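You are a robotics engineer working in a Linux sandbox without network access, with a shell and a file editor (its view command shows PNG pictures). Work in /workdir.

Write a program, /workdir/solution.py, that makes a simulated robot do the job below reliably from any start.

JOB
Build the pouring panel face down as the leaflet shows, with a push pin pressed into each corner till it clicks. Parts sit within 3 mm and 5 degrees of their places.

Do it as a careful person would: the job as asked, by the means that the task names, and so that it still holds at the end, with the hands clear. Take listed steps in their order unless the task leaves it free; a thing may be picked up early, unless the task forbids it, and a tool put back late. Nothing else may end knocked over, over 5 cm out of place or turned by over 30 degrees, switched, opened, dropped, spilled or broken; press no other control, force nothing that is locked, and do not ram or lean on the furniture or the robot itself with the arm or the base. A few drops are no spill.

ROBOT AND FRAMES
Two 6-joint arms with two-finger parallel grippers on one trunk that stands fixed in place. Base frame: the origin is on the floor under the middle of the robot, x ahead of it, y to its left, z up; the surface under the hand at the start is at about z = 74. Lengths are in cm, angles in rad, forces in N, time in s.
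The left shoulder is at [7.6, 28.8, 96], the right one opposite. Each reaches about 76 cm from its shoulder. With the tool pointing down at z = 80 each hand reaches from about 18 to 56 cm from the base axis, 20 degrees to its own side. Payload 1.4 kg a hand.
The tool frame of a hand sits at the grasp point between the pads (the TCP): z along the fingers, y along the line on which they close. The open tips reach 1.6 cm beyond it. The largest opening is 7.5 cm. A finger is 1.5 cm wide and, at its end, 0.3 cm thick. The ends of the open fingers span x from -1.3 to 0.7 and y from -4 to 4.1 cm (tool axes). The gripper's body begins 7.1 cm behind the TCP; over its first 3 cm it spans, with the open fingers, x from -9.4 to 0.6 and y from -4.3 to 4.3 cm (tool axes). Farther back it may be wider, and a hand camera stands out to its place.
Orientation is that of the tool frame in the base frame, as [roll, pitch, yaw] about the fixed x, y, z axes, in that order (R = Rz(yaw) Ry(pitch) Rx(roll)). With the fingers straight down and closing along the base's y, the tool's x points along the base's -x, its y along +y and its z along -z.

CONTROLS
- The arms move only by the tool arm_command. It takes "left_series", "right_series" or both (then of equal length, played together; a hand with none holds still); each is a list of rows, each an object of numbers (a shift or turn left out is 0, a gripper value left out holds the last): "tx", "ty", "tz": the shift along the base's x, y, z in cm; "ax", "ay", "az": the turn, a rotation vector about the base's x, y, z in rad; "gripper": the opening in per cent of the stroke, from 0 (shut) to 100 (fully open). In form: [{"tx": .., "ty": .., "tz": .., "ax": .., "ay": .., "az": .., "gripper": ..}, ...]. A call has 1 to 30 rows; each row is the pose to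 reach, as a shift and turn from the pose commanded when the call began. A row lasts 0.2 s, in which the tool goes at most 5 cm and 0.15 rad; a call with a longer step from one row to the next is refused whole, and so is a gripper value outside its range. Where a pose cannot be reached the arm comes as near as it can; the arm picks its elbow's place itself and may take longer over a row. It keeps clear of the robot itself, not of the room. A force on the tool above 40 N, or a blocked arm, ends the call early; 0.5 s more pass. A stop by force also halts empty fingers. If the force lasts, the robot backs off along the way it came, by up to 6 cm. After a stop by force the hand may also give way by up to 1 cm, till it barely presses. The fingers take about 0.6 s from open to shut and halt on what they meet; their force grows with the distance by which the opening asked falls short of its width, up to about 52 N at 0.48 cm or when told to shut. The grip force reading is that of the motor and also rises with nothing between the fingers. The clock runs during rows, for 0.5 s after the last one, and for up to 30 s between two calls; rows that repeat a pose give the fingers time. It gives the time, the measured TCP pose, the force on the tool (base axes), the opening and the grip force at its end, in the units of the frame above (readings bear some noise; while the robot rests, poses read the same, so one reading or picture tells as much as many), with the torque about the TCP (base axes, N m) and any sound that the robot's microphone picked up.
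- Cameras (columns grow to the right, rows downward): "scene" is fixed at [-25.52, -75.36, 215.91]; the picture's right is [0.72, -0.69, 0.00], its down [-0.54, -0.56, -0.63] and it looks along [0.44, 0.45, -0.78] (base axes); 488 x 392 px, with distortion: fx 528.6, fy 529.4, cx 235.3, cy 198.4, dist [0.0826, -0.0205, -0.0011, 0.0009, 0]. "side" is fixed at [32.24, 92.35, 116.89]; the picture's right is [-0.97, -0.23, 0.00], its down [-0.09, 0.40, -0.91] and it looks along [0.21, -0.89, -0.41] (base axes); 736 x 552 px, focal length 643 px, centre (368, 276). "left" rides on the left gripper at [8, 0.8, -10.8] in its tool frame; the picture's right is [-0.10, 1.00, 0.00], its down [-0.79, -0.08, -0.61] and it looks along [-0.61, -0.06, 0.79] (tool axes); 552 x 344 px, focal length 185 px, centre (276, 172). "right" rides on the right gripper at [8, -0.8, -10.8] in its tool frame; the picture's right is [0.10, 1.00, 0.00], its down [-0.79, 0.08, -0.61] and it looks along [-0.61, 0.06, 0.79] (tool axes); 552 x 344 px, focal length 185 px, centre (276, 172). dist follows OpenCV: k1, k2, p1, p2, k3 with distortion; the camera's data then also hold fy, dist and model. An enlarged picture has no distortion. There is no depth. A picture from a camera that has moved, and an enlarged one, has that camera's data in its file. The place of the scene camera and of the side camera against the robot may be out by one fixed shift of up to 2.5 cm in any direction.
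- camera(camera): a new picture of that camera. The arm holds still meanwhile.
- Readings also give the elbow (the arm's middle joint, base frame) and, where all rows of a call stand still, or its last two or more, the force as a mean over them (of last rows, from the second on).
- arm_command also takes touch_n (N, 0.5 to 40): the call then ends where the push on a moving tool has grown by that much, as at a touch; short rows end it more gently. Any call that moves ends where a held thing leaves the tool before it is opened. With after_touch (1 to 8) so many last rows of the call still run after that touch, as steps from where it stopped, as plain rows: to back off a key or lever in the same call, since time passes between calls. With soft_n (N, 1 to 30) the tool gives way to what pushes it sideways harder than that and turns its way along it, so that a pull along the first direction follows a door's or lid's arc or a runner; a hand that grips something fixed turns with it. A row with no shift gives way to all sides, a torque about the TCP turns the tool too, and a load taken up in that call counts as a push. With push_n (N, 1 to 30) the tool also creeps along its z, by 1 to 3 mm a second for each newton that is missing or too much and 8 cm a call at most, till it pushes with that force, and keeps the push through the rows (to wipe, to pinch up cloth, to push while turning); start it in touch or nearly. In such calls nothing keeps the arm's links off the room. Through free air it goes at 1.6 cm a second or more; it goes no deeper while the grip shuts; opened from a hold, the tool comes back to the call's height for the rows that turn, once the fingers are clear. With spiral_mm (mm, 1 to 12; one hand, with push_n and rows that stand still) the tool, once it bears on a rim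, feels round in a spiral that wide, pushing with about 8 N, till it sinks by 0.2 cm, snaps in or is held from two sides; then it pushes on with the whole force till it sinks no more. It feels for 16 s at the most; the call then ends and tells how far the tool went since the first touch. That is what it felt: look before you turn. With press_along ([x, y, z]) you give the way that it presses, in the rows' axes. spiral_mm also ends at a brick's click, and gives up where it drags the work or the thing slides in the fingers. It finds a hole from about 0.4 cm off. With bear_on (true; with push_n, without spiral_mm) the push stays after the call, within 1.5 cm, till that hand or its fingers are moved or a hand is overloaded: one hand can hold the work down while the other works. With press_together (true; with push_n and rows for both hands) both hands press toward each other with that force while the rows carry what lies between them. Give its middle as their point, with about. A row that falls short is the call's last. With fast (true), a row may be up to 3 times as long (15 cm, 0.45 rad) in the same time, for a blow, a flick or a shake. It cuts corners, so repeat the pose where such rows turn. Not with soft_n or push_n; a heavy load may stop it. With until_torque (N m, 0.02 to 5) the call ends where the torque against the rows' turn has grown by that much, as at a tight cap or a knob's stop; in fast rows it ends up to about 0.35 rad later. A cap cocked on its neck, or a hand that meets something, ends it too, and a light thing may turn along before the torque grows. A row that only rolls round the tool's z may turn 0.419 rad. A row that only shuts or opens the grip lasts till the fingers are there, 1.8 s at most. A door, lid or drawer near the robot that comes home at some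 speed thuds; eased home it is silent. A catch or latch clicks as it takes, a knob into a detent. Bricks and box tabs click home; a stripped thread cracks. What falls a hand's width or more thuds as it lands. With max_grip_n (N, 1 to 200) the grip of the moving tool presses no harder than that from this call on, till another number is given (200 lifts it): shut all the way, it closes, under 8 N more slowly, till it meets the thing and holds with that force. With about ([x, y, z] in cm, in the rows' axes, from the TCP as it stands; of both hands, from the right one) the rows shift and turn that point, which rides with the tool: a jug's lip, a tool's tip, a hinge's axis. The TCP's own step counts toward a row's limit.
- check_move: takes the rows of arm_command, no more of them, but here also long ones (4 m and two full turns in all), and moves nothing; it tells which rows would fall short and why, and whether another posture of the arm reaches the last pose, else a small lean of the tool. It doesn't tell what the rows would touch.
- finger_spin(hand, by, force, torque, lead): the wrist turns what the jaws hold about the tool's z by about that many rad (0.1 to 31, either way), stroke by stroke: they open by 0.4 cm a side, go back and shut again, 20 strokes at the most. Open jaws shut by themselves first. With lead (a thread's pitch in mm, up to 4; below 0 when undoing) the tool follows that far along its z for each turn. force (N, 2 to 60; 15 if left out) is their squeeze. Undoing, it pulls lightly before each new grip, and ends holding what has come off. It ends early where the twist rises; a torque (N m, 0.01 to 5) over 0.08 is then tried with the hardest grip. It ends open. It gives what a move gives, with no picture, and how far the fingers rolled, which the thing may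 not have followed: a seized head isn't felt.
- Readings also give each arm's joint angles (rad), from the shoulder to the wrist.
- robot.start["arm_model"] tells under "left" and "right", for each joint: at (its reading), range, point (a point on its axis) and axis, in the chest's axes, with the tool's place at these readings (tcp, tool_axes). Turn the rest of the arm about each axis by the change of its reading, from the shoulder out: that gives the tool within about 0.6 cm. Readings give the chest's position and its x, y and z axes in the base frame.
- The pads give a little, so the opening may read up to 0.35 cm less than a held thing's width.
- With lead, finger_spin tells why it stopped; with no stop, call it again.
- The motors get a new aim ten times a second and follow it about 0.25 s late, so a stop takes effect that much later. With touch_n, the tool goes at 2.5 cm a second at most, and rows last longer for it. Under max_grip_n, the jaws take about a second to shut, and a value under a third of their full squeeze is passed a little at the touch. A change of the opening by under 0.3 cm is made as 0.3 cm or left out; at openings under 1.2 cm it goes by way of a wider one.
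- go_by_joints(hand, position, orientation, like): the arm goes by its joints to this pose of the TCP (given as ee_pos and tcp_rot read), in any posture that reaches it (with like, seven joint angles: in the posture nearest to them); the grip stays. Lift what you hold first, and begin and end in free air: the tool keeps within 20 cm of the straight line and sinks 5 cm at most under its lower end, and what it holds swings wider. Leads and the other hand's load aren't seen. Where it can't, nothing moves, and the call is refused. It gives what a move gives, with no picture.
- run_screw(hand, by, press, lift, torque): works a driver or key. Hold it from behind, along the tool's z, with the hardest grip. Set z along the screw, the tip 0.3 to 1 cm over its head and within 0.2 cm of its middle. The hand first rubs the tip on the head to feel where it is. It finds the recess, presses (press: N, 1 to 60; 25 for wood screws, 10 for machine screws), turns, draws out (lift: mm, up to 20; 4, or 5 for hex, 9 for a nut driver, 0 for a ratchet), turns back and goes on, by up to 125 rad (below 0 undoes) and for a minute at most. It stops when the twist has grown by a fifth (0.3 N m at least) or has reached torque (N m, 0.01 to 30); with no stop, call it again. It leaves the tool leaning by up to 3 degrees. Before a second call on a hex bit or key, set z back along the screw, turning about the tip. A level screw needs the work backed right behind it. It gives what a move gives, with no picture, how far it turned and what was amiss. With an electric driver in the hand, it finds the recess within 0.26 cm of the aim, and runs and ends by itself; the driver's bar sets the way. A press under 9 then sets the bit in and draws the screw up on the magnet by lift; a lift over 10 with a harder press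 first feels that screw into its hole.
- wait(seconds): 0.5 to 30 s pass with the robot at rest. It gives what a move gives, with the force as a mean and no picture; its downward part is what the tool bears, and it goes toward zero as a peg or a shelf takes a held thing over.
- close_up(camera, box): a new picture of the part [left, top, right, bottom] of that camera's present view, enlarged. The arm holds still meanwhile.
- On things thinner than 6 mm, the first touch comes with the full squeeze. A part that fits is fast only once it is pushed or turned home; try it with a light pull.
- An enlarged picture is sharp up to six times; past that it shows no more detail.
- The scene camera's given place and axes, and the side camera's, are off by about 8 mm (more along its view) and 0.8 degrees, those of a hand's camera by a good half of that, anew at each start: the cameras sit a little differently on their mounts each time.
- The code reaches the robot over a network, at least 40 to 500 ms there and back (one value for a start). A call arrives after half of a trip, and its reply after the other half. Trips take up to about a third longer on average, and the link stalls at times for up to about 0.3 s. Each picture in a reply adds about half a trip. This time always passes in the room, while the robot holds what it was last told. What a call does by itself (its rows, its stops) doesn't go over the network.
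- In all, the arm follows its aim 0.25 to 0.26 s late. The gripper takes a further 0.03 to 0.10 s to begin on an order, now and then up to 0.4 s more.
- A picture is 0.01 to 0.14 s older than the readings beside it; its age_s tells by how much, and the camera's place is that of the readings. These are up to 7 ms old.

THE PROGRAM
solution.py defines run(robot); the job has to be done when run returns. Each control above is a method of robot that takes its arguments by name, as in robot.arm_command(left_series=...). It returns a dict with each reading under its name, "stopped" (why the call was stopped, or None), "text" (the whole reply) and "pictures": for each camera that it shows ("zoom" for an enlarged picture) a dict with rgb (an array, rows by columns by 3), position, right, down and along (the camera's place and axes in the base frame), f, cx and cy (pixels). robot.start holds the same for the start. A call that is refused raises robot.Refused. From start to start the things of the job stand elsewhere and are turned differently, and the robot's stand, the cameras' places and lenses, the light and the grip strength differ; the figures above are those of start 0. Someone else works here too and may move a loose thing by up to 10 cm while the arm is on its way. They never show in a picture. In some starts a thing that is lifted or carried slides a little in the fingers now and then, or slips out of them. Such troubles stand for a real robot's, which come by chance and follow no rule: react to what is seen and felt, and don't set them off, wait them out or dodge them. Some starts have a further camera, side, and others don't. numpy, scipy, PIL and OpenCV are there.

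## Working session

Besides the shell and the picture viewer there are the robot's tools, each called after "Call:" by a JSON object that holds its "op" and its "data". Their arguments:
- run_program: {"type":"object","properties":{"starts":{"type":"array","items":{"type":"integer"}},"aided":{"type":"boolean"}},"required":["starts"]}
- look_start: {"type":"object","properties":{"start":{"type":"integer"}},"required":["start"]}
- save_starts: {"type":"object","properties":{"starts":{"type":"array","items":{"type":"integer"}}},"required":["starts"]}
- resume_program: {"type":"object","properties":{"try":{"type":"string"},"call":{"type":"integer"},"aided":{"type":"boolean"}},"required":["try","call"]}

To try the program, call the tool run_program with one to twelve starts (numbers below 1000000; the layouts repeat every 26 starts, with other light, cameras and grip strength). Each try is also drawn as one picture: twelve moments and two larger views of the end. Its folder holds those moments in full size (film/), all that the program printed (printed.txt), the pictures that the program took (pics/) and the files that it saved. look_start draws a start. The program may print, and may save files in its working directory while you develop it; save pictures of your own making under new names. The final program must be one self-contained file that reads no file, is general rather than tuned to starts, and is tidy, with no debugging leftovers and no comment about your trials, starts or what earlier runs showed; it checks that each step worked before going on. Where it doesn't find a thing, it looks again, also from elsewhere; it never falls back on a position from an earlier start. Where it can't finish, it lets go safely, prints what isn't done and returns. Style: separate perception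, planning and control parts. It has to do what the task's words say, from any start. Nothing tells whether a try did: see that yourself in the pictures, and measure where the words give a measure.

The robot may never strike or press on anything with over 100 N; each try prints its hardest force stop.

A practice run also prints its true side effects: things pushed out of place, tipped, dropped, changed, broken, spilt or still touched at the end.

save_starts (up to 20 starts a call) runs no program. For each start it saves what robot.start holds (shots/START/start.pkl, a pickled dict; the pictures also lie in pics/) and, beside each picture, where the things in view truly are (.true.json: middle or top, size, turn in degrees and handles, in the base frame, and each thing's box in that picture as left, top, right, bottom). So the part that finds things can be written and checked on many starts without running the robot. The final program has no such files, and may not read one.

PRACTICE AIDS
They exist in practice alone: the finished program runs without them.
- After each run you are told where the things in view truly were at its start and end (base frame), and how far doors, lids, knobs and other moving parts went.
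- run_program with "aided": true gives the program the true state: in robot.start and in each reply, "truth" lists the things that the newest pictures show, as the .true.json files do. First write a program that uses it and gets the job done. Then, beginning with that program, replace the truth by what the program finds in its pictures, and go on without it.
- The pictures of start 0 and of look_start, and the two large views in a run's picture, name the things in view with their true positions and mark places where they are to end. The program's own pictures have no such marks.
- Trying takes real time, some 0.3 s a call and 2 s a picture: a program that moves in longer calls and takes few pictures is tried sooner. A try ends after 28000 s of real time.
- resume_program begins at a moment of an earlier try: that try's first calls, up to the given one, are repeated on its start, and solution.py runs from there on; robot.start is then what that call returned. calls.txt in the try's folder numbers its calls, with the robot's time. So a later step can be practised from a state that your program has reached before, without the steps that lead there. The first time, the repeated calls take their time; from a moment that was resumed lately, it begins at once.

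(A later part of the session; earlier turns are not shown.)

View /workdir/runs/076_start292/film.png

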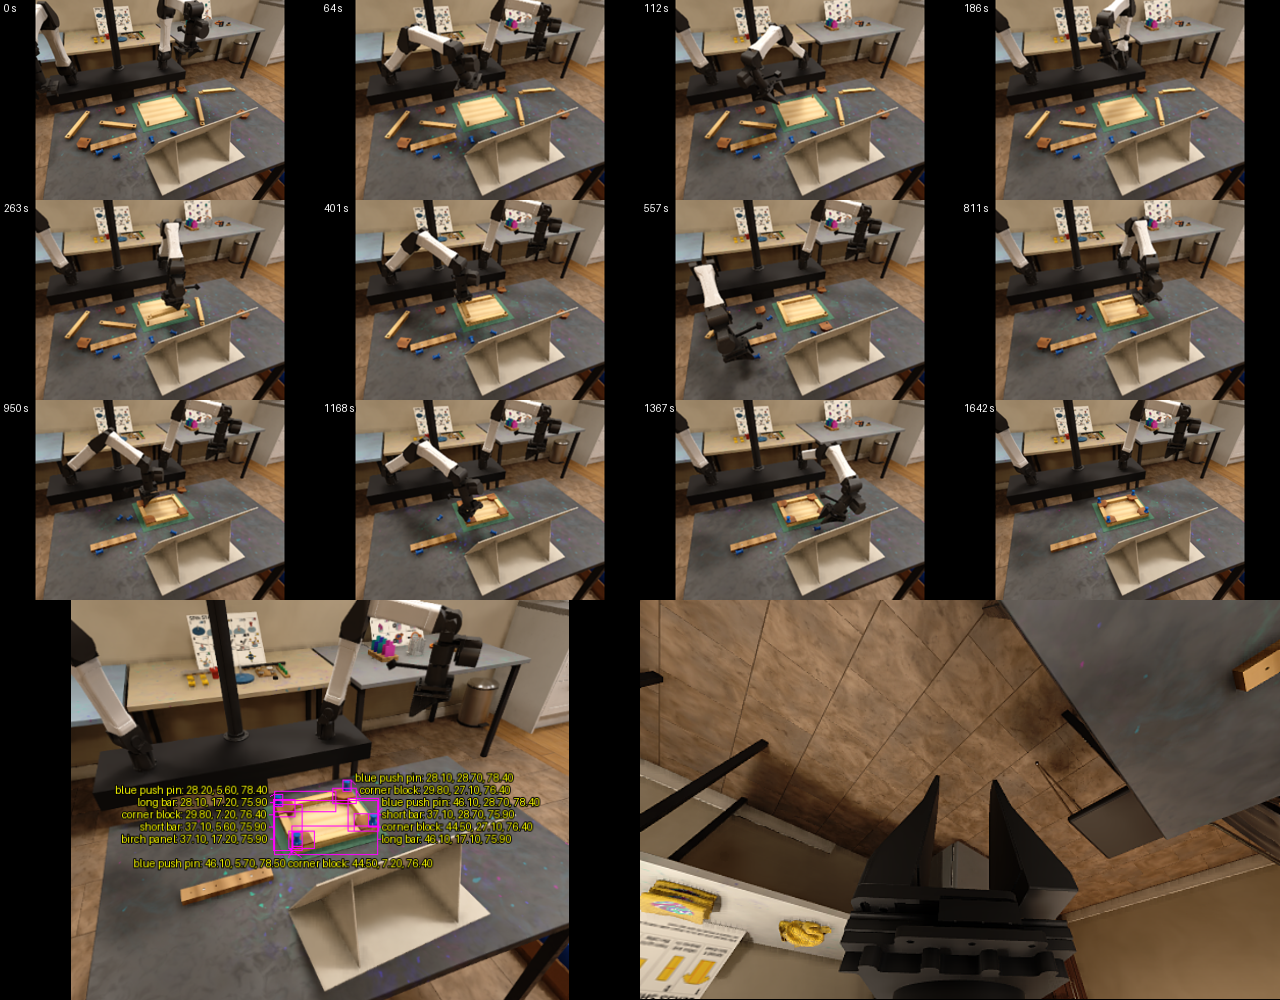

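```bash
cd /workdir && cat src/i_skills.py
```

```text
# Heights above its seat: at which a part meets its dowel, below which it is on it, and at which it comes to rest.
Heights = collections.namedtuple('Heights', 'entry on rest')
HEIGHTS = {LONG_BAR: Heights(DOWEL_HEIGHT, 1.2, 0.0), SHORT_BAR: Heights(DOWEL_HEIGHT - BAR_HEIGHT / 2, 0.8, 0.0),
           BLOCK: Heights(BLOCK_PLATE, 0.35, 0.0), PIN: Heights(NEEDLE, 1.0, 0.85)}
PANEL_DOUBT = spread(0.3, 0.012, 0.15, 0.004)


def mating_points(shape):
    """The points of a part that have to meet the dowels."""
    if shape is PIN:
        return np.array([[0, 0, -NEEDLE]])
    return np.array([middle for middle, *_ in shape.rings[1::2]])


def misfit(part, panel, seat):
    """How far a part's mating points are from their places, in the panel's frame."""
    points = mating_points(part.shape)
    return carry(inverse(panel.pose) @ part.pose, points) - carry(seat, points)


class Inspector:
    """Looks at the work through the hand that does it; each check raises Trouble where things are amiss."""

    def __init__(self, robot):
        self.robot, self.scene = robot, robot.scene

    def lose(self, part):
        self.scene.forget(part)
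        raise Trouble(f'a {part.shape.name} is not where it was')

    def doubt(self, part):
        """A part that is not seen on its seat gets a second look before it counts as lost."""
        if part is self.scene.doubted:
            self.lose(part)
        self.scene.doubted = part
        raise Trouble(f'a {part.shape.name} is not to be seen on its seat')

    def check_panel(self, fit, *ignored):
        if fit.support(*(thing for thing in self.scene.assembly() if thing not in ignored))[0] < 0.42:
            self.scene.panel_lost = True
            raise Trouble('the panel is not where it was')

    def check_assembly(self, fit):
        """The uppermost parts may have been knocked off again, or may hang on top of a dowel."""
        DEBUG('audit', self.scene, fit)
        uppermost = next(filter(None, map(self.scene.mounted, (BLOCK, SHORT_BAR, LONG_BAR))), [])
        amiss = [part for part in uppermost if fit.misses(part, 0.36 if part.shape is BLOCK else 0.45)]
        self.check_panel(fit, *amiss[:1])
        for part in amiss:
            self.doubt(part)

    def measure_panel(self, hand, doubt, slack):
        scene = self.scene
        view = hand.look(scene.panel.corners())
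        fit = align([view], scene.things, {scene.panel: doubt}, slack, scene.assembly())
        DEBUG('view', view, scene.assembly(), scene.things, f'panel {fit.support()[0]:.2f}')
        DEBUG('log', f'  panel {fit.support()[0]:.2f} at {scene.panel.pose[:3, 3]} {np.degrees(yaw_of(scene.panel.pose)):.1f}')
        self.check_panel(fit)

    def confirm(self, hand, part, afresh=False):
        """Measures a lying part anew; afresh, it is also tried turned."""
        turns = {PIN: (0, 180), BLOCK: (0, 90, 180, 270)}.get(part.shape, (0,)) if afresh else (0,)
        around = (-16, -8, 0, 8, 16) if part.shape is PIN and afresh else (0,)
        groups = [[Body(part.shape, swung(part.pose, part.middle, (turn + more) * DEG)) for more in around]
                  for turn in turns]
        view = hand.look(part.corners(), margin=1.5)
        body, score = best_match(view, self.scene.without(part), groups, 1.2)
        DEBUG('log', f'  confirm {score:.2f} moved {step_between(part.pose, body.pose).round(2)}')
        if score < LIKELY - 0.1:
            self.lose(part)
        part.pose = body.pose

    def fit_load(self, hand, views, free, guesses=()):
        """Fits the held part as it was gripped, as otherwise guessed, and as if it had slid; keeps the best fit."""
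        part, pads = hand.load, hand.pose @ make_pose(at=UP)
        fitted = [part] + self.scene.assembly() * bool(free)
        firm = (0.12, 0.12, 0.1), (0.006, 0.001, 0.015)
        if part.shape is PIN:
            firm = ((0.15, 0.15, 0.15), (0.1, 0.05, 0.1)) if guesses else ((0.08, 0.08, 0.08), (0.04, 0.03, 0.04))
        slid = (0.6, 0.15, 0.6), (0.04, 0.25, 0.04)
        before, results = {thing: thing.pose for thing in free}, []
        for local, doubt in [(local, firm) for local in (hand.gripped, *guesses)] + [(hand.gripped, slid)]:
            part.local = local
            for thing, pose in before.items():
                thing.pose = pose
            fit = align(views, self.scene.things, free | {part: spread_in(pads, *doubt, part.pose)},
                        2.0 if doubt is slid else 0.8, fitted)
            deeper = (part.middle - carry(hand.pose @ local, part.shape.middle)) @ views[0].camera.pose[:3, 2]
            score = fit.support(part)[0] - (0.1 + 0.15 * abs(deeper) * (part.shape is PIN)) * (doubt is slid)
            results.append((score, doubt, fit, [thing.pose for thing in fit.things]))
        _, doubt, fit, poses = max(results, key=lambda result: result[0])
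        for thing, pose in zip(fit.things, poses):
            thing.pose = pose
        DEBUG('view', views[0], fitted, self.scene.things, f'load {fit.support(part)[0]:.2f} {fit.support()[0]:.2f}')
        DEBUG('log', f'  load {"/".join(f"{r[2].support(part)[0]:.2f}" for r in results)} all {fit.support()[0]:.2f} gap {hand.gap} slip {step_between(hand.gripped, part.local).round(2)} ' + ''.join(f'panel {step_between(p, t.pose)[:3].round(2)}' for t, p in before.items()))
        if free:
            self.check_assembly(fit)
        if fit.support(part)[0] < 0.35:
            part.local = hand.gripped
            hand.plan_to_lay_down()
            raise Trouble(f'the {part.shape.name} is not to be seen in the fingers')
        if guesses or doubt is slid:
            hand.gripped = part.local

    def check_load(self, hand, guesses=()):
        self.fit_load(hand, [hand.look(hand.load.corners(), margin=2.0)], {}, guesses)

    def seat_views(self, hand, part, seat, wide=True):
        """A close picture of a part and its nearer dowel and, for a bar or if wide, one of the whole panel."""
        panel, marks = self.scene.panel, mating_points(part.shape)
        mark = marks[norm(carry(part.pose, marks) - hand.camera().pose[:3, 3]).argmin()]
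        small = part.shape in (PIN, BLOCK)
        near = carry(part.pose, mark), carry(panel.pose @ seat, mark), part.corners() if small else hand.pose[:3, 3]
        view = hand.look(np.vstack(near), margin=2.0)
        return [view, hand.look(panel.corners(), view.camera)] if wide or not small else [view]

    def inspect(self, hand, part, seat, height):
        """Checks that a part sits at about that height above its seat, and measures it; else finds how it lies."""
        panel, things = self.scene.panel, self.scene.things
        part.ride_on(panel)
        part.local = raised(seat, height)
        views = self.seat_views(hand, part, seat)
        seated = lying(0.1, 0.01)
        if part.shape is PIN:
            seated = spread_in(part.pose @ make_pose(at=-NEEDLE * UP), (0.04, 0.04, 0.3), (0.08, 0.08, 0.01), part.pose)
        for doubt, slack in ((seated, 0.8), (spread(0.3, 0.1, 0.6), 2.0)):
            part.local = raised(seat, height)
            fit = align(views, things, {panel: PANEL_DOUBT, part: doubt}, slack, self.scene.assembly())
            off = misfit(part, panel, seat)
            DEBUG('view', views[0], self.scene.assembly(), things, f'inspect {fit.support(part)[0]:.2f} {fit.support()[0]:.2f}')
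            DEBUG('log', f'  inspect {fit.support(part)[0]:.2f} all {fit.support()[0]:.2f} off {off.round(2).tolist()} tilt {part.local[:2, 2].round(2)}')
            if fit.support(part)[0] > 0.5:
                break
        else:
            part.local = raised(seat, height)
            self.check_panel(fit, part)
            self.doubt(part)
        DEBUG('audit', self.scene, fit)
        aside, above = (0.5, NEEDLE + 0.3) if part.shape is PIN else (0.25, 0.3)
        if norm(off[:, :2]).max() > aside or off[:, 2].max() > above:
            part.ride_on(None)
            raise Trouble(f'a {part.shape.name} does not sit right')
        part.local = raised(seat, height)
        return off[:, 2].max()

    def review(self, part):
        """Looks at a part on its seat again, from close by and from elsewhere."""
        merits = {hand: lookouts.close_sight(part) for hand, lookouts in self.robot.lookouts.items()}
        hand = max(merits, key=lambda hand: merits[hand].max())
        self.robot.visit(hand, merits[hand])
        self.inspect(hand, part, part.local, 0.0)


class Seating:
    """Brings the part in a hand down onto its dowels. Heights and shifts aside count from the part's seat."""

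    def __init__(self, inspector, hand, seat):
        self.inspector, self.hand, self.seat = inspector, hand, seat
        self.part, self.panel = hand.load, inspector.scene.panel
        self.entry, self.on, self.rest = HEIGHTS[self.part.shape]

    def at(self, height, aside=0.0):
        """The tool pose that holds the part there, and the part's mating points in the tool frame."""
        pose = self.panel.pose @ shifted(self.seat, height * UP + aside)
        return pose @ inverse(self.part.local), carry(self.part.local, mating_points(self.part.shape))

    def misfit(self):
        return misfit(self.part, self.panel, self.seat)

    def sight(self, wide=False):
        views = self.inspector.seat_views(self.hand, self.part, self.seat, wide)
        self.inspector.fit_load(self.hand, views, {self.panel: PANEL_DOUBT})
        DEBUG('log', f'  seen {self.misfit().round(2).tolist()}')

    def line_up(self, height, aside):
        self.hand.slide(self.at(height, aside)[0])
        self.hand.settle(*self.at(height, aside), within=0.2, tries=3, depth=0.25)
        self.sight()

    def bears_a_push(self):
        """A pin in its dowel bears a push, and then stands by itself; one beside the dowel slides off and sinks."""
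        for force in SETTING_FORCES:
            self.hand.relax(force)
        DEBUG('log', f'  set {self.misfit().round(2).tolist()}')
        off = self.misfit()[0]
        return off[2] > 0.35 + 1.3 * norm(off[:2])

    def goes_on(self, aside):
        """Lowers the part further, if its dowels have let it pass; tells whether it is then seen to be on them."""
        for leeway in (0.0, 0.03, 0.06):
            if self.misfit()[:, 2].min() > self.entry + 0.03:
                return False
            self.hand.creep(*self.at(self.rest - 0.2, aside))
            DEBUG('log', f'  down {self.misfit().round(2).tolist()}')
            self.sight()
            off = self.misfit()
            beside = norm(off[:, :2]).max()
            if off[:, 2].max() < self.on + leeway * (beside < 0.15):
                return beside < 0.25 and self.bears_a_push() if self.part.shape is PIN else beside < 0.6
            if beside > 0.25:
                break
        return False

    def plunge_on(self):
        """A bar or a pin is lined up by eye and let down, a little elsewhere each time; tells whether it went on."""
        hand, ready, drift = self.hand, self.entry + 0.7, np.zeros(3)
        for attempt in range(5):
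            aside = 0.1 * rot_z(2.4 * attempt)[0] * (attempt > 1) - drift
            self.line_up(ready, aside)
            turn, way = hand.arm.steepest(*self.at(self.entry))
            lead = (0.3 * UP + 0.3 * way) @ self.panel.pose[:3, :3]
            hand.creep(*self.at(self.entry + 0.3, aside - lead))
            hand.settle(*self.at(self.entry + 0.3, aside - lead), way=way)
            DEBUG('log', f'  entry {(self.misfit() + lead).round(2).tolist()} joint {np.abs(turn).argmax()} way {way.round(2)} aside {aside.round(2)}')
            hand.plunge(turn, *self.at(self.entry - 0.3))
            DEBUG('log', f'  plunged {self.misfit().round(2).tolist()}')
            if self.goes_on(aside):
                return True
            off = self.misfit()
            drift = np.clip(drift + 0.5 * off.mean(0) * (1, 1, 0), -0.2, 0.2)
            hand.withdraw(max(ready - off[:, 2].min(), 0.4))
        return False

    def drawn_in(self, outward):
        """Draws a block against both bars and lowers it; tells whether its foot has stayed down between them.

        A finger may come to rest on a bar, so the block need not go all the way down.
        """
        hand, on_top = self.hand, BLOCK_HEIGHT - BLOCK_PLATE - 0.05
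        for height, tries in ((self.entry + 0.25, 7), (0.2, 4), (0.1, 4)):
            if not self.on < self.misfit()[0, 2] < on_top:
                break
            hand.settle(*self.at(height, 0.2 * outward), within=0.12, tries=tries)
            DEBUG('log', f'  down {self.misfit().round(2).tolist()} {hand.reply[hand.name + "_force"]}')
            self.sight()
        return self.misfit()[0, 2] < on_top

    def slip_in(self):
        """A block's foot is let down inside its corner, whose bars guide it onto the dowel; tells whether it got in."""
        hand, ready, outward = self.hand, self.entry + 0.4, np.sign(self.seat[:3, 3]) * (1, 1, 0)
        for inset in (0.3, 0.5, 0.7):
            self.line_up(BLOCK_HEIGHT, -inset * outward)
            for aside in (-inset * outward, -0.1 * outward):
                hand.creep(*self.at(ready, aside))
            self.line_up(ready, -0.1 * outward)
            DEBUG('log', f'  entry {self.misfit().round(2).tolist()} out {outward}')
            if self.drawn_in(outward):
                return True
            hand.withdraw(1.0)
        return False


class Worker:
    """The things that a hand can do with a part; each raises Trouble where it doesn't come off."""

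    def __init__(self, robot):
        self.robot, self.scene = robot, robot.scene
        self.inspector = Inspector(robot)

    def hover(self, hand, tool, gap=None):
        self.robot.use(hand)
        self.robot.go(hand, hand.arm.motors_for(backed(tool, HOVER)), gap)

    def close_on(self, move, take):
        """Goes down to a pose from just above it, and grips there."""
        hand, name = move.hand, move.part.shape.name
        hand.slide(backed(take, 2.2))
        hand.settle(backed(take, 2.2), within=0.25, depth=0.4)
        if hand.creep(take) > 0.6:
            raise Trouble(f'the fingers do not get down to the {name}')
        hand.settle(take, within=0.15, tries=5, depth=0.12)
        hand.grip(0)
        DEBUG('log', f'  grip {hand.gap} of {move.grasp.width:.1f} miss {hand.miss(take, hand.TIPS)[0].round(2)} z {take[:3, 2].round(2)} y {take[:3, 1].round(2)}')
        if not -0.7 < hand.gap - move.grasp.width < 0.5:
            hand.grip(move.grasp.opening)
            raise Trouble(f'the fingers have not got the {name}')

    def draw_panel(self, move):
        """Takes hold of a bar on the panel, and by it slides the panel to a new pose."""
        hand, panel = move.hand, self.scene.panel
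        grip = inverse(panel.pose) @ move.take
        self.hover(hand, move.take, move.grasp.opening)
        self.inspector.measure_panel(hand, PANEL_DOUBT, 1.5)
        self.close_on(move, panel.pose @ grip)
        before = hand.pose
        hand.creep(move.put @ grip)
        hand.settle(move.put @ grip, within=0.5, tries=8, depth=1.0)
        hand.relax()
        moved = hand.pose @ inverse(before) @ panel.pose
        panel.pose = flat_pose(*moved[:2, 3], PANEL_Z, yaw_of(moved))
        hand.grip(move.grasp.opening)
        hand.withdraw()
        self.inspector.measure_panel(hand, spread(0.7, 0.04, 0.15, 0.004), 2.5)

    def pick(self, move):
        hand, part = move.hand, move.part
        grasp = inverse(part.pose) @ move.take
        self.hover(hand, move.take, move.grasp.opening)
        self.inspector.confirm(hand, part, afresh=True)
        change = step_between(move.take, part.pose @ grasp)
        if norm(change[:3]) > 1.0 or norm(change[3:]) > 0.15:
            return
        hand.slide(backed(part.pose @ grasp, 2.6))
        self.inspector.confirm(hand, part)
        take = part.pose @ grasp
        self.close_on(move, take)
        squared = Body(part.shape, take @ inverse(move.grasp.pose))
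        below = (part.middle - squared.middle) * UP
        across = (hand.miss(take, UP) - below) @ take[:3, 1] * take[:3, 1]
        as_lain = inverse(hand.pose) @ shifted(rolled(part.pose, squared.pose[:3, 1]), across)
        part.pose = shifted(squared.pose, below + across)
        hand.hold(part, move.grasp)
        hand.withdraw()
        self.inspector.check_load(hand, [as_lain if part.shape is PIN else part.local])

    def rake(self, stroke):
        """Draws a part along with the free end of the bar in the hand; the part has to be found anew afterwards."""
        hand, bar = stroke.move.hand, stroke.move.part
        self.hover(hand, raised(stroke.start, 1.0) @ inverse(bar.local))
        self.inspector.check_load(hand)
        tool = stroke.start @ inverse(bar.local)
        ends = carry(bar.local, mating_points(bar.shape))
        end = ends[[norm(ends).argmax()]]
        hand.slide(raised(tool, 2.5))
        hand.creep(tool, end)
        DEBUG('stage', hand, stroke, 'touch')
        hand.creep(shifted(tool, stroke.shift), end)
        DEBUG('stage', hand, stroke, 'drawn')
        hand.slide(shifted(tool, stroke.shift - unit(stroke.shift) + 0.5 * UP))
        hand.withdraw()
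        stroke.part.pose = shifted(stroke.part.pose, stroke.shift - RUN_UP * unit(stroke.shift))
        self.scene.forget(stroke.part)

    def lay_down(self, move):
        hand, part = move.hand, move.part
        self.hover(hand, move.put @ inverse(part.local))
        with contextlib.suppress(Trouble):
            self.inspector.check_load(hand)
        tool = move.put @ inverse(part.local)
        hand.slide(backed(tool, 1.0))
        hand.creep(tool)
        hand.relax()
        hand.release(move.grasp.opening)
        hand.withdraw()
        part.pose = move.put
        if move.grasp.tilt is not None:
            self.scene.forget(part)
        elif part.shape is PIN:
            self.inspector.confirm(hand, part, afresh=True)

    def let_down(self, hand):
        """Lowers the load right where it is till it rests on something, and lets go; it has to be found anew."""
        part = hand.load
        hand.withdraw(0.5)
        hand.creep(raised(hand.pose, TABLE_Z - part.corners()[:, 2].min()))
        hand.relax()
        hand.release(hand.grasp.opening)
        self.scene.forget(part)
        hand.withdraw()

    def mount(self, move):
        hand, part = move.hand, move.part
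        seating = Seating(self.inspector, hand, move.seat)
        self.hover(hand, seating.at(0)[0])
        seating.sight(wide=True)
        if not (seating.slip_in() if part.shape is BLOCK else seating.plunge_on()):
            hand.plan_to_lay_down()
            raise Trouble(f'the {part.shape.name} does not go on its dowel')
        if part.shape is not PIN:
            hand.relax(2.0)
        hand.release(move.grasp.opening)
        hand.withdraw()
        self.inspector.inspect(hand, part, move.seat, seating.rest)

    def press(self, pin, hand, tool):
        """Takes a standing pin by its head from above and pushes it home; between pushes it is left to right itself."""
        panel, rest = self.scene.panel, HEIGHTS[PIN].rest
        seat = raised(pin.local, -rest)
        grasp = inverse(pin.pose) @ tool
        DEBUG('log', f'  {hand.name} q {hand.arm.motors_for(tool).round(2)} lean {np.degrees(angle_between(tool[:3, 2], -UP)):.0f}')
        self.hover(hand, tool, 4.0)
        self.inspector.inspect(hand, pin, seat, rest)
        home = panel.pose @ seat @ grasp
        hand.slide(raised(home, rest + 2.8))
        hand.settle(raised(home, rest + 2.8), within=0.2, depth=0.4)
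        if hand.creep(raised(home, rest)) > 0.6:
            raise Trouble('the fingers do not get down to the pin')
        for attempt in range(5):
            aside = 0.15 * rot_z(2.1 * attempt)[0] * (attempt > 1)
            hand.settle(shifted(home, aside + UP * (0.6 if attempt else rest)), np.array([PRESS_POINT]))
            hand.grip(0)
            DEBUG('log', f'  grip {hand.gap} {hand.miss(home, PRESS_POINT).round(2)}')
            if abs(hand.gap - PIN_WIDTH) > 0.4:
                hand.grip(4.0)
                raise Trouble('the fingers have not got the pin to press it')
            snapped = hand.push_down(shifted(home, aside), PRESS_POINT, PRESS_FORCE if attempt else 8.0)
            hand.grip(4.0)
            if snapped:
                break
        hand.withdraw()
        if self.inspector.inspect(hand, pin, seat, 0.0 if snapped else rest) > 0.2 and not snapped:
            raise Trouble('a pin does not click')
        pin.local = seat
```

```bash
cd /workdir && cat src/j_job.py; cat tmp/raw.py; ls runs/076_start292/pics | wc -l
```

```text
# ====================================================================== job

class Job:
    """Works through the leaflet; each step is chosen by how things then stand."""

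    STEPS = 150
    PATIENCE = 8    # steps that may fail in a row
    STROKES = 14
    GATHERINGS = 10
    DRAWS = 5

    def __init__(self, robot):
        self.refused = robot.Refused
        self.scene = Scene()
        self.robot = Robot(robot, self.scene)
        self.survey = Survey(self.robot)
        self.planner = Planner(self.scene, self.robot.hands)
        self.worker = Worker(self.robot)
        self.strokes = self.gatherings = self.draws = 0

    def holder(self):
        return next((hand for hand in self.robot.hands if hand.load), None)

    def standing_pins(self):
        return [pin for pin in self.scene.mounted(PIN) if pin.local[2, 3] > DOWEL_HEIGHT + 0.1]

    def left_to_do(self):
        """How many parts of each kind are not yet in place, for the kinds that have any."""
        left = {shape: len(free_seats(self.scene, shape)) for shape in PARTS}
        left[PIN] += len(self.standing_pins())
        return {shape.name: count for shape, count in left.items() if count}

    def find_missing(self):
        """Looks for what has just gone missing, and for a missing part that is due."""
        scene = self.scene
        if scene.panel_lost:
            self.survey.find_panel_again(self.robot.out[-1])
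        scene.panel.pose = flat_pose(*scene.panel.pose[:2, 3], PANEL_Z, yaw_of(scene.panel.pose))
        if scene.doubted in scene.assembly():
            self.worker.inspector.review(scene.doubted)
        scene.doubted = None
        for shape in filter(scene.missing, PARTS):
            if shape in scene.last_seen or (shape is scene.due() and not scene.loose(shape)):
                self.survey.search([shape], scene.last_seen.pop(shape, None))

    def place_panel(self):
        """Draws the panel to where it can be worked on, if it lies elsewhere; tells whether it did."""
        goal = None if self.holder() or self.draws == self.DRAWS else self.planner.panel_goal()
        move = None if goal is None else self.planner.panel_move(goal)
        if move:
            DEBUG('log', f'pull {move.hand.name} from {self.scene.panel.pose[:2, 3]} to {goal[:2, 3]}')
            self.draws += 1
            with self.planner.attempt(move.hand, move.take):
                self.worker.draw_panel(move)
        return bool(move)

    def press_pin(self):
        """Presses a pin home, if one stands ready; tells whether it did."""
        pins = [] if self.holder() else self.standing_pins()
        if pins:
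            DEBUG('log', 'press')
            hand, tool = self.planner.press_pose(pins[0], self.robot.out[-1])
            with self.planner.attempt(hand, tool):
                self.worker.press(pins[0], hand, tool)
        return bool(pins)

    def take(self, move):
        with self.planner.attempt(move.hand, move.take):
            self.worker.pick(move)

    def last_rake(self):
        return sum(len(self.scene.loose(shape)) for shape in BARS) == 1

    def fetch(self):
        """While there is a bar to rake with, works on bringing in a part out of reach; tells whether it did."""
        holder = self.holder()
        if self.strokes == self.STROKES or self.scene.due() not in BARS or (holder and holder.load.shape not in BARS):
            return False
        stroke = cheapest_of(stroke for stroke in self.planner.strokes() if stroke.move.part.base is holder)
        if stroke and holder:
            DEBUG('log', f'fetch {stroke.part.shape.name} {stroke.part.middle.round(1)} by {stroke.shift.round(1)} cost {stroke.cost:.1f} bar x {stroke.start[:3, 0].round(2)} z {stroke.start[:3, 2].round(2)}')
            self.strokes += 1
            if self.last_rake() or holder.load.shape is not self.scene.due():
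                holder.plan_to_lay_down()
            with self.planner.attempt(holder, stroke.start @ stroke.move.grasp.pose):
                self.worker.rake(stroke)
        elif stroke:
            DEBUG('log', f'pick rake {stroke.move.hand.name} {stroke.move.part.shape.name} for {stroke.part.middle.round()} cost {stroke.cost:.1f}')
            self.take(stroke.move)
        return bool(stroke)

    def move_aside(self, parts):
        """The cheapest move that takes up one of these parts to lay it down where it can be taken again; or None."""
        return cheapest_of(self.planner.next_move([part], free_seats(self.scene, part.shape), direct=False)
                           for part in parts)

    def gather(self):
        """Takes up a part that is not due, to lay it elsewhere; tells whether it did.

        That is a part on the panel or, before the last rake is used up, one near the end of the arms' reach.
        """
        scene, planner = self.scene, self.planner
        parts = [part for part in scene.lying() if part.shape is not scene.due()
                 and (scene.on_panel(part) or (self.last_rake() and planner.distance(part.middle) > FAR))]
        if self.holder() or self.gatherings == self.GATHERINGS:
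            return False
        move = self.move_aside(parts)
        if move:
            DEBUG('log', f'pick far {move.part.shape.name} {move.hand.name} cost {move.cost:.1f} from {move.part.middle.round()} to {move.put[:3, 3].round()}')
            self.gatherings += 1
            self.take(move)
        return bool(move)

    def bring(self):
        """Takes the next step on a part's way to its seat; a panel that has to be drawn gets its handiest bar first."""
        scene, planner, holder = self.scene, self.planner, self.holder()
        shape = holder.load.shape if holder else scene.due()
        seats = free_seats(scene, shape)
        if len(scene.assembly()) == 1 and planner.panel_goal() is not None:
            seats = [min(seats, key=lambda seat: abs((scene.panel.pose @ seat)[0, 0, 3] - HANDY_X))]
        if holder:
            move = planner.next_move([holder.load], seats, shape is scene.due()) or planner.set_down(holder.load)
        else:
            parts = scene.loose(shape)
            in_the_way = (part for part in scene.lying() if part.shape is not shape and scene.beside(part, parts))
            move = (planner.next_move(list(filter(scene.on_panel, parts)), seats) or planner.next_move(parts, seats)
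                    or self.move_aside(in_the_way))
        if move is None:
            if holder:
                return self.worker.let_down(holder)
            for part in scene.loose(shape) or scene.lying():
                scene.forget(part)
            raise Trouble(f'there is no way for a {shape.name}')
        DEBUG('log', f'{"pick" if not holder else "lay" if move.seat is None else "mount"} {shape.name} {move.hand.name} cost {move.cost:.1f} from {move.part.middle.round()} to {move.put[:3, 3].round()} relay {move.seat is None} q {move.hand.arm.motors_for(move.put @ move.grasp.pose).round(2)}')
        if not holder:
            return self.take(move)
        with planner.attempt(holder, move.put @ move.grasp.pose):
            (self.worker.lay_down if move.seat is None else self.worker.mount)(move)

    def step(self):
        if not self.scene.surveyed():
            return self.survey.begin()
        self.find_missing()
        if not (self.press_pin() or self.place_panel() or self.fetch() or self.gather()):
            self.bring()

    def succeeds(self, action):
        """Does something, and takes the hands clear if it goes wrong; tells whether it went well."""
        troubles = Trouble, self.refused
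        try:
            action()
            return True
        except troubles as trouble:
            DEBUG('log', f'TROUBLE {trouble}')
            print(f'Setback: {trouble}.')
        with contextlib.suppress(*troubles):
            self.robot.recover()
        return False

    def build(self):
        failures = 0
        for _ in range(self.STEPS):
            if not self.left_to_do() or failures == self.PATIENCE:
                break
            DEBUG('step', self)
            failures = 0 if self.succeeds(self.step) else failures + 1

    def lay_down(self):
        move = self.planner.set_down(self.holder().load)
        if move is None:
            raise Trouble(f'there is no place for the {self.holder().load.shape.name}')
        self.worker.lay_down(move)

    def leave(self):
        """Puts down what a hand still holds, and takes both hands away; tells whether they are clear."""
        for action in [self.lay_down] * 2 + [lambda: self.worker.let_down(self.holder())] * 2:
            if self.holder():
                self.succeeds(action)
        return any(self.succeeds(self.robot.park) for _ in range(3))


def run(robot):
    job = Job(robot)
    job.build()
    if not job.leave():
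        print('Not done: the hands are not clear of the work.')
    for name, count in job.left_to_do().items():
        print(f'Not done: {count} x {name} not in place.')
"""raw.py run from to [cols] [every]: montage of the raw pictures of a run between calls"""
import sys,glob,os,cv2,numpy as np
run,a,b=sys.argv[1],int(sys.argv[2]),int(sys.argv[3]); cols=int(sys.argv[4]) if len(sys.argv)>4 else 4; ev=int(sys.argv[5]) if len(sys.argv)>5 else 1
d=f'/workdir/runs/{run}'
calls=[l.split() for l in open(d+'/calls.txt')]
pc=[c for c in calls if c[3] in('camera','close_up')]
fs=sorted((f for f in glob.glob(d+'/pics/*.png') if not os.path.basename(f).startswith('000_')),key=lambda f:int(os.path.basename(f).split('_')[0]))
print(len(pc),len(fs))
w=1400//cols; h=w*344//552; ims=[]
for c,f in zip(pc,fs):
    if a<=int(c[0])<=b:
        im=cv2.resize(cv2.imread(f),(w,h),interpolation=cv2.INTER_AREA); cv2.putText(im,c[0],(3,14),0,0.5,(0,255,255),1); ims.append(im)
ims=ims[::ev][:cols*6]
while len(ims)%cols: ims.append(0*ims[0])
cv2.imwrite('/workdir/tmp/p.png',np.vstack([np.hstack(ims[i:i+cols]) for i in range(0,len(ims),cols)]))
470
```

```bash
cd /workdir && cat src/g_control.py; grep -n -i "click" -r runs/07[24]_start*/log.txt | head -12; grep -c -i click runs/07[24]_start*/log.txt
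```

```text
# ================================================================== control

class Hand:
    """Moves one arm and its fingers, and takes pictures with its camera."""

    ROW_KEYS = ('tx', 'ty', 'tz', 'ax', 'ay', 'az')
    TIPS = np.array([(0.1, -1, FINGER_TIP), (0.1, 1, FINGER_TIP)])
    TOUCH = 3.2         # an upward force that the joints' friction does not account for
    LAG_LIMIT = 11.3    # with its aim farther off than this, the arm counts as blocked

    def __init__(self, robot, name):
        self.robot, self.name = robot, name
        self.arm = Arm(name, robot.start)
        self.q = self.aim = self.goal = self.arm.solve(read_pose(robot.start, name))
        self.play = 0.0
        self.gain = 1.0
        self.load = self.gripped = None     # the part in the fingers, and its pose there when it last moved
        self.grasp = None                   # how that part was meant to be taken
        self.heard = ''
        self.stopped = False
        self.note(robot.start)
        picture = robot.start['pictures'][name]
        self.lens = dict(picture, rgb=np.zeros_like(picture['rgb']))

    def listen(self, reply):
        self.heard += str(reply.get('heard') or '')
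        return reply

    def note(self, reply):
        q = self.arm.solve(read_pose(reply, self.name), least_bend=0.0)
        self.play = float(np.clip(self.play + (q[0] - self.q[0]) / self.arm.errors[PLAY], -1, 1))
        self.q, self.reply = q, self.listen(reply)
        self.gap = reply[self.name + '_finger_gap']
        self.pose = self.arm.tool(q, self.play)

    def send(self, aims, gap=None, **options):
        """Plays one row for each set of joint angles."""
        for begin in range(0, len(aims), 30):
            chunk = np.array(aims[begin:begin + 30])
            steps = step_between(self.arm.frames(self.aim)[-1], self.arm.frames(chunk)[-1])
            rows = [dict(zip(self.ROW_KEYS, map(float, step))) for step in steps]
            if gap is not None:
                rows[0]['gripper'] = float(np.clip(100 * gap / FULL_GAP, 0, 100))
            self.note(self.robot.arm_command(**{self.name + '_series': rows}, **options))
            self.aim = chunk[-1]
            if self.reply['stopped'] or 'out of reach' in self.reply['text']:
                self.aim, self.goal, self.stopped = self.q, self.q, True
                raise Trouble(f'the {self.name} arm was stopped: {self.reply["stopped"] or "out of reach"}')

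    def follow(self, path, pace=1.0, rest=2, keep_trim=False, **options):
        """Runs along joint angles, easing in and out. The trim is what the aim needs beyond the goal."""
        trim = (self.aim - self.goal) * keep_trim
        corners = np.vstack([self.aim, np.array(path) + trim])
        fine = np.vstack([np.linspace(a, b, 12, endpoint=False) for a, b in zip(corners, corners[1:])] + [corners[-1]])
        poses = self.arm.frames(fine)[-1]
        steps = step_between(poses[:-1], poses[1:])
        turns = np.maximum(norm(steps[:, 3:]), np.abs(np.diff(fine, axis=0)).max(1))
        effort = np.maximum(norm(steps[:, :3]) / 4, turns / 0.12)
        done = np.r_[0, np.cumsum(effort / pace + 1e-9)]
        count = int(done[-1]) + 1 + 2 * (done[-1] > 1.5)
        speed = np.minimum(np.minimum(np.arange(count), np.arange(count)[::-1]) + 1, 3)
        times = np.r_[np.cumsum(speed) / speed.sum(), np.ones(rest)] * done[-1]
        self.goal = np.array(path[-1])
        self.send(np.array([np.interp(times, done, joint) for joint in fine.T]).T, **options)

    def travel(self, path, **options):
        """Follows a path through free air, and makes sure that it has got there."""
        for _ in range(3):
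            self.follow(path, **options)
            if np.abs(self.q - self.goal).max() < 0.035:
                return
            self.aim, path = self.q, path[-1:]
        raise Trouble(f'the {self.name} arm does not get where it should')

    def slide(self, pose, pace=0.4, keep_trim=True, **options):
        """Takes the tool straight to a pose."""
        start = self.arm.tool(self.goal)
        step = step_between(start, pose)
        count = int(max(norm(step[:3]), norm(step[3:]) * 10)) + 1
        poses = np.array([nudged(start, step * (k + 1) / count) for k in range(count)])
        self.follow(self.arm.bounded(self.arm.motors_for(poses)), pace, keep_trim=keep_trim, **options)

    def miss(self, pose, points):
        """Where points of the tool frame are, less where they would be at pose."""
        return carry(self.pose, points) - carry(pose, points)

    def edge_to(self, pose):
        """A short move that also makes up for some of what the joints' friction has held back."""
        error = self.goal - self.q
        error[0] += self.play * self.arm.errors[PLAY]
        old, self.goal = self.goal, self.arm.bounded(self.arm.motors_for(pose))
        self.send([self.aim + self.goal - old + np.clip(0.6 * error, -0.015, 0.015)] * 2)

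    def settle(self, pose, points=TIPS, within=0.08, tries=12, way=-UP, depth=0.2):
        """Edges toward a pose till the points are that near their places, across the way down and in depth."""
        for _ in range(tries):
            miss = self.miss(pose, points)
            if norm(miss + miss[:, 2:] * way).max() < within and np.abs(miss[:, 2]).max() < depth:
                break
            self.edge_to(pose)

    def plunge(self, turn, pose, points):
        """Lowers points to their height at pose by one joint, while friction keeps the other joints still."""
        depth = self.miss(pose, points)[:, 2].mean()
        self.goal = self.goal + depth * turn
        for _ in range(int(depth / 0.3) + 4):
            self.send([self.aim + 0.3 * turn])
            if self.miss(pose, points)[:, 2].mean() < 0.05:
                break

    def creep(self, pose, points=TIPS):
        """Goes down to a pose in short steps, till something holds the points up; tells how much too high they end."""
        start = self.arm.tool(self.goal)
        way = step_between(start, pose)
        count, done = int(norm(way[:3]) / 0.33) + 1, 1
        for _ in range(count + 6):
            goal = nudged(start, way * done / count)
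            self.edge_to(goal)
            behind = self.miss(goal, points)[:, 2].max() > 0.5
            done += not behind
            if done > count or (behind and self.reply[self.name + '_force'][2] > self.TOUCH):
                break
        return self.miss(pose, points)[:, 2].max()

    def push_down(self, pose, point, most):
        """Presses a point of the tool down with a growing force, till it snaps; tells whether it did.

        Far from the shoulder the arm gives way too much for a plumb push, so there it also pushes a little outward.
        """
        q = self.arm.motors_for(pose)
        outward = unit((pose[:3, 3] - self.arm.root) * (1, 1, 0))
        self.heard = ''
        for force in np.linspace(0, most, int(most / 4) + 1)[1:]:
            lags = (self.arm.lag_for(q, force * (slant * outward - UP), point) for slant in np.linspace(0, 0.35, 15))
            lag = next((lag for lag in lags if norm(lag @ self.arm.slope(q, point)) < self.LAG_LIMIT), None)
            if lag is None:
                break
            self.follow([q + lag], pace=0.3, rest=3)
            DEBUG('log', f'   push {force:.0f} {self.miss(pose, point).round(2)} {self.reply[self.name + "_force"]}')
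            if 'snap' in self.heard or self.miss(pose, point)[2] < -1.8:
                break
        self.follow([q], pace=0.4)
        return 'snap' in self.heard

    def relax(self, force=0.0):
        """Stops pressing on whatever is touched, but for that force downward."""
        self.follow([self.q + self.arm.lag_for(self.q, -force * UP, np.zeros(3))], pace=0.3)

    def withdraw(self, by=HOVER):
        """Goes straight up with a load or shut fingers, and along the pads with open ones."""
        self.goal = self.q
        self.slide((raised if self.load or self.gap < 1 else backed)(self.pose, by), pace=0.5, keep_trim=False)

    def resync(self):
        """After a stop the robot's aim is not known exactly, so it is set anew, in free air."""
        pose = self.arm.frames(self.q)[-1]
        self.aim = self.goal = self.q
        self.note(self.robot.go_by_joints(
            hand=self.name, position=pose[:3, 3].tolist(), like=np.insert(self.q, 2, 0).tolist(),
            orientation=Rotation.from_matrix(pose[:3, :3]).as_euler('xyz').tolist()))
        self.stopped = False

    def grip(self, gap):
        self.send([self.aim] * 4, gap=gap)

    def hold(self, part, grasp):
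        self.load, self.grasp = part, grasp
        part.ride_on(self)
        self.gripped = part.local

    def plan_to_lay_down(self):
        """Notes that the part is not to be mounted as it is held."""
        self.grasp = self.grasp._replace(final=False)

    def release(self, gap):
        part, self.load = self.load, None
        part.ride_on(None)
        self.grip(gap)

    def camera(self):
        mount = self.arm.mount()
        return Camera(self.pose @ mount, [(hand_shape(round(self.gap + 0.1, 1), self.arm.side), inverse(mount))])

    def in_view(self, camera):
        return camera.bodies() + [self.load] * (self.load is not None)

    def look(self, points=None, camera=None, margin=1.0):
        """A picture; with points, enlarged to the part of the view that holds them and a margin."""
        camera = camera or self.camera()
        if points is None:
            return View(self.listen(self.robot.camera(camera=self.name))['pictures'][self.name], camera, self.gain)
        whole = View(self.lens, camera)
        pixels, depth = whole.project(np.atleast_2d(points))
        pixels = np.clip(pixels, 0, whole.size)
        low, high = pixels.min(0), pixels.max(0)
        share = np.clip(((high - low + 2 * margin * whole.focal / max(depth.min(), 8)) / whole.size).max(), 1 / 6, 1)
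        corner = np.clip((low + high - share * whole.size) / 2, 0, (1 - share) * whole.size)
        box = [int(v) for v in (*corner, *(corner + share * whole.size))]
        return View(self.listen(self.robot.close_up(camera=self.name, box=box))['pictures']['zoom'], camera, self.gain)
runs/072_start262/log.txt:0
runs/072_start265/log.txt:0
runs/072_start266/log.txt:0
runs/072_start267/log.txt:0
runs/072_start268/log.txt:0
runs/072_start269/log.txt:0
runs/074_start270/log.txt:0
runs/074_start271/log.txt:0
runs/074_start272/log.txt:0
runs/074_start273/log.txt:0
runs/074_start274/log.txt:0
runs/074_start275/log.txt:0
runs/074_start276/log.txt:0
runs/074_start278/log.txt:0
runs/074_start280/log.txt:0
runs/074_start281/log.txt:0
runs/074_start282/log.txt:0
runs/074_start283/log.txt:0
```

```bash
cd /workdir && awk '{print $1,$2,$4}' runs/076_start292/calls.txt | awk '$1>=740' | awk '{printf "%s:%s:%s ", $1,$2,substr($3,1,3)} END{print ""}' | fold -w 220; cat tmp/rawl.py
```

```text
740:1201.8:clo 741:1203.5:arm 742:1204.7:arm 743:1205.9:arm 744:1207.1:arm 745:1208.3:arm 746:1209.5:arm 747:1210.7:arm 748:1211.9:arm 749:1213.1:arm 750:1214.3:arm 751:1216.2:arm 752:1218.4:arm 753:1218.7:clo 754:1225.6
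:arm 755:1225.9:clo 756:1226.4:clo 757:1229.2:arm 758:1230.4:arm 759:1231.6:arm 760:1231.9:clo 761:1233.7:arm 762:1234.9:arm 763:1236.1:arm 764:1237.1:arm 765:1238.1:arm 766:1239.1:arm 767:1240.1:arm 768:1241.1:arm 769:1
242.3:arm 770:1242.7:clo 771:1244.5:arm 772:1244.8:clo 773:1247.4:arm 774:1249.6:arm 775:1252.4:arm 776:1254.2:arm 777:1256.4:arm 778:1256.7:clo 779:1257.2:clo 780:1264.7:arm 781:1265.7:arm 782:1269.5:arm 783:1269.8:clo 
784:1270.2:clo 785:1272.7:arm 786:1273.9:arm 787:1275.1:arm 788:1276.3:arm 789:1277.5:arm 790:1278.7:arm 791:1279.9:arm 792:1281.1:arm 793:1282.4:arm 794:1283.6:arm 795:1284.8:arm 796:1286.0:arm 797:1287.2:arm 798:1288.4
:arm 799:1289.7:arm 800:1290.9:arm 801:1292.1:arm 802:1293.9:arm 803:1296.3:arm 804:1298.1:arm 805:1300.1:arm 806:1301.9:arm 807:1303.7:arm 808:1305.5:arm 809:1307.3:arm 810:1309.1:arm 811:1311.0:arm 812:1312.8:arm 813:1
315.4:arm 814:1317.2:arm 815:1319.4:arm 816:1319.7:clo 817:1320.2:clo 818:1327.3:arm 819:1327.6:clo 820:1330.1:arm 821:1330.4:clo 822:1332.1:arm 823:1333.3:arm 824:1334.5:arm 825:1335.7:arm 826:1336.9:arm 827:1338.1:arm 
828:1339.3:arm 829:1340.5:arm 830:1342.3:arm 831:1344.7:arm 832:1345.0:clo 833:1349.9:arm 834:1350.2:clo 835:1352.9:arm 836:1354.1:arm 837:1355.4:arm 838:1356.5:arm 839:1357.8:arm 840:1359.2:arm 841:1361.0:arm 842:1363.2
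:arm 843:1363.5:clo 844:1367.5:arm 845:1367.8:clo 846:1370.2:arm 847:1370.5:clo 848:1372.1:arm 849:1373.3:arm 850:1374.5:arm 851:1375.7:arm 852:1376.9:arm 853:1378.1:arm 854:1379.3:arm 855:1380.5:arm 856:1382.3:arm 857:1
384.8:arm 858:1385.1:clo 859:1392.4:arm 860:1393.6:arm 861:1393.9:clo 862:1394.4:clo 863:1397.7:arm 864:1398.9:arm 865:1399.2:clo 866:1401.0:arm 867:1402.2:arm 868:1403.4:arm 869:1404.6:arm 870:1405.9:arm 871:1407.0:arm 
872:1408.0:arm 873:1409.1:arm 874:1410.1:arm 875:1411.1:arm 876:1412.3:arm 877:1412.6:clo 878:1414.6:arm 879:1416.2:arm 880:1418.5:arm 881:1420.3:arm 882:1422.7:arm 883:1423.0:clo 884:1423.5:clo 885:1428.2:arm 886:1428.5
:clo 887:1429.0:clo 888:1431.8:arm 889:1433.0:arm 890:1434.2:arm 891:1435.4:arm 892:1436.7:arm 893:1438.0:arm 894:1439.2:arm 895:1440.4:arm 896:1441.6:arm 897:1442.8:arm 898:1444.0:arm 899:1446.2:arm 900:1448.0:arm 901:1
449.6:arm 902:1451.2:arm 903:1453.4:arm 904:1455.2:arm 905:1456.8:arm 906:1458.5:arm 907:1460.0:arm 908:1461.7:arm 909:1463.9:arm 910:1465.7:arm 911:1468.1:arm 912:1468.4:clo 913:1468.9:clo 914:1476.4:arm 915:1480.7:arm 
916:1481.0:clo 917:1483.4:arm 918:1483.7:clo 919:1485.4:arm 920:1486.6:arm 921:1487.8:arm 922:1489.0:arm 923:1490.2:arm 924:1491.4:arm 925:1492.6:arm 926:1493.8:arm 927:1495.0:arm 928:1496.2:arm 929:1498.2:arm 930:1500.6
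:arm 931:1500.9:clo 932:1505.9:arm 933:1506.2:clo 934:1509.0:arm 935:1510.2:arm 936:1511.4:arm 937:1512.6:arm 938:1513.8:arm 939:1515.2:arm 940:1517.0:arm 941:1519.4:arm 942:1519.7:clo 943:1524.9:arm 944:1525.2:clo 945:1
527.6:arm 946:1527.9:clo 947:1529.5:arm 948:1530.7:arm 949:1531.9:arm 950:1533.1:arm 951:1534.3:arm 952:1535.5:arm 953:1536.7:arm 954:1537.9:arm 955:1539.1:arm 956:1541.0:arm 957:1543.4:arm 958:1543.7:clo 959:1550.2:arm 
960:1550.5:clo 961:1551.0:clo 962:1554.2:arm 963:1555.3:arm 964:1556.6:arm 965:1556.9:clo 966:1558.7:arm 967:1559.9:arm 968:1561.1:arm 969:1562.3:arm 970:1563.3:arm 971:1564.3:arm 972:1565.3:arm 973:1566.3:arm 974:1567.3
:arm 975:1568.5:arm 976:1568.8:clo 977:1571.5:arm 978:1573.7:arm 979:1576.3:arm 980:1578.1:arm 981:1580.3:arm 982:1580.6:clo 983:1581.1:clo 984:1588.5:arm 985:1589.6:arm 986:1592.8:arm 987:1593.1:clo 988:1593.6:clo 989:1
596.4:arm 990:1597.6:arm 991:1598.9:arm 992:1600.1:arm 993:1601.3:arm 994:1602.5:arm 995:1603.7:arm 996:1604.9:arm 997:1606.1:arm 998:1607.3:arm 999:1609.1:arm 1000:1611.0:arm 1001:1612.6:arm 1002:1614.0:arm 1003:1616.2:
arm 1004:1617.5:arm 1005:1618.7:arm 1006:1620.0:arm 1007:1621.2:arm 1008:1622.4:arm 1009:1623.6:arm 1010:1625.4:arm 1011:1627.2:arm 1012:1628.8:arm 1013:1630.4:arm 1014:1632.0:arm 1015:1634.2:arm 1016:1636.8:arm 1017:163
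7.2:clo 1018:1637.6:clo 1019:1641.5:arm 
"""rawl.py run cols call call ...: chosen raw pictures"""
import sys,glob,os,cv2,numpy as np
run,cols=sys.argv[1],int(sys.argv[2]); want=sys.argv[3:]
d=f'/workdir/runs/{run}'
calls=[l.split() for l in open(d+'/calls.txt')]
pc=[c for c in calls if c[3] in('camera','close_up')]
fs=sorted((f for f in glob.glob(d+'/pics/*.png') if not os.path.basename(f).startswith('000_')),key=lambda f:int(os.path.basename(f).split('_')[0]))
w=1400//cols; h=w*344//552; ims=[]
for c,f in zip(pc,fs):
    if c[0] in want:
        print(c[0],f)
        im=cv2.resize(cv2.imread(f),(w,h),interpolation=cv2.INTER_CUBIC); cv2.putText(im,c[0],(3,14),0,0.5,(0,255,255),1); ims.append(im)
while len(ims)%cols: ims.append(0*ims[0])
cv2.imwrite('/workdir/tmp/p.png',np.vstack([np.hstack(ims[i:i+cols]) for i in range(0,len(ims),cols)]))
```

```bash
cd /workdir && awk '{print $1,$2,$4}' runs/076_start292/calls.txt | awk '$1>=640 && $1<742' | awk '{printf "%s:%s ", $1,substr($3,1,1)} END{print ""}' | fold -w 220; python3 tmp/rawl.py 076_start292 3 783 816 817 886 912 913 987 1017 1018; cat tmp/push.py
```

```text
640:c 641:a 642:a 643:a 644:a 645:a 646:a 647:a 648:a 649:a 650:a 651:a 652:a 653:c 654:a 655:c 656:c 657:a 658:a 659:c 660:a 661:a 662:a 663:a 664:a 665:a 666:a 667:a 668:a 669:c 670:a 671:a 672:a 673:a 674:a 675:c 676:
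c 677:a 678:c 679:c 680:a 681:a 682:a 683:a 684:a 685:a 686:a 687:a 688:a 689:a 690:a 691:a 692:a 693:a 694:a 695:a 696:a 697:a 698:a 699:a 700:a 701:a 702:a 703:a 704:a 705:a 706:a 707:a 708:a 709:a 710:a 711:a 712:a 71
3:a 714:a 715:a 716:a 717:a 718:a 719:a 720:a 721:a 722:a 723:a 724:a 725:a 726:a 727:a 728:a 729:a 730:a 731:a 732:a 733:a 734:a 735:c 736:c 737:a 738:c 739:a 740:c 741:a 
783 /workdir/runs/076_start292/pics/840_zoom.png
816 /workdir/runs/076_start292/pics/874_zoom.png
817 /workdir/runs/076_start292/pics/875_zoom.png
886 /workdir/runs/076_start292/pics/945_zoom.png
912 /workdir/runs/076_start292/pics/972_zoom.png
913 /workdir/runs/076_start292/pics/973_zoom.png
987 /workdir/runs/076_start292/pics/1048_zoom.png
1017 /workdir/runs/076_start292/pics/1079_zoom.png
1018 /workdir/runs/076_start292/pics/1080_zoom.png
import sys,glob,re,numpy as np
rows=[]
def v(l,k=0): return np.array([float(x) for x in re.findall(r'\[(.*?)\]',l)[k].replace(',',' ').split()])
for pre in sys.argv[1:]:
  for f in sorted(glob.glob(f'/workdir/runs/{pre}*/log.txt')):
    cur=None
    for l in open(f):
        w=l.split()
        if len(w)<2 or not w[0].isdigit(): continue
        if w[1]=='press': cur=dict(id=f.split('/')[-2]+' '+w[0],att=[]); rows.append(cur)
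        elif w[1] in('pick','mount','lay'): cur=None
        elif cur and w[1] in('left','right') and w[2]=='q': cur['q']=v(l); cur['lean']=int(w[-1]); cur['hand']=w[1]
        elif cur and w[1]=='grip': cur['att'].append(dict(gap=float(w[2]),miss=v(l),p=[]))
        elif cur and w[1]=='push': cur['att'][-1]['p'].append((float(w[2]),v(l),v(l,1)))
print(len(rows))
import collections
print(collections.Counter(len(r['att']) for r in rows), collections.Counter(r.get('lean') for r in rows))
R=[r for r in rows if r['att'] and r['att'][0]['p']]
m=np.array([[np.hypot(*r['att'][0]['miss'][:2]),np.hypot(*r['att'][0]['p'][-1][1][:2]),r['att'][0]['p'][-1][1][2],r['q'][2],r['lean'],r['att'][0]['gap']] for r in R])
print(np.percentile(m,[0,5,25,50,75,95,100],axis=0).round(2))
for r in sorted(R,key=lambda r:r['q'][2])[:25]:
    print(r['id'],r['q'],r['lean'],' | '.join(f"g{a['gap']} "+' '.join(f'{p[0]:.0f}:{np.hypot(*p[1][:2]):.2f},{p[1][2]:.2f}' for p in a['p']) for a in r['att']).replace('0.','.'))
```

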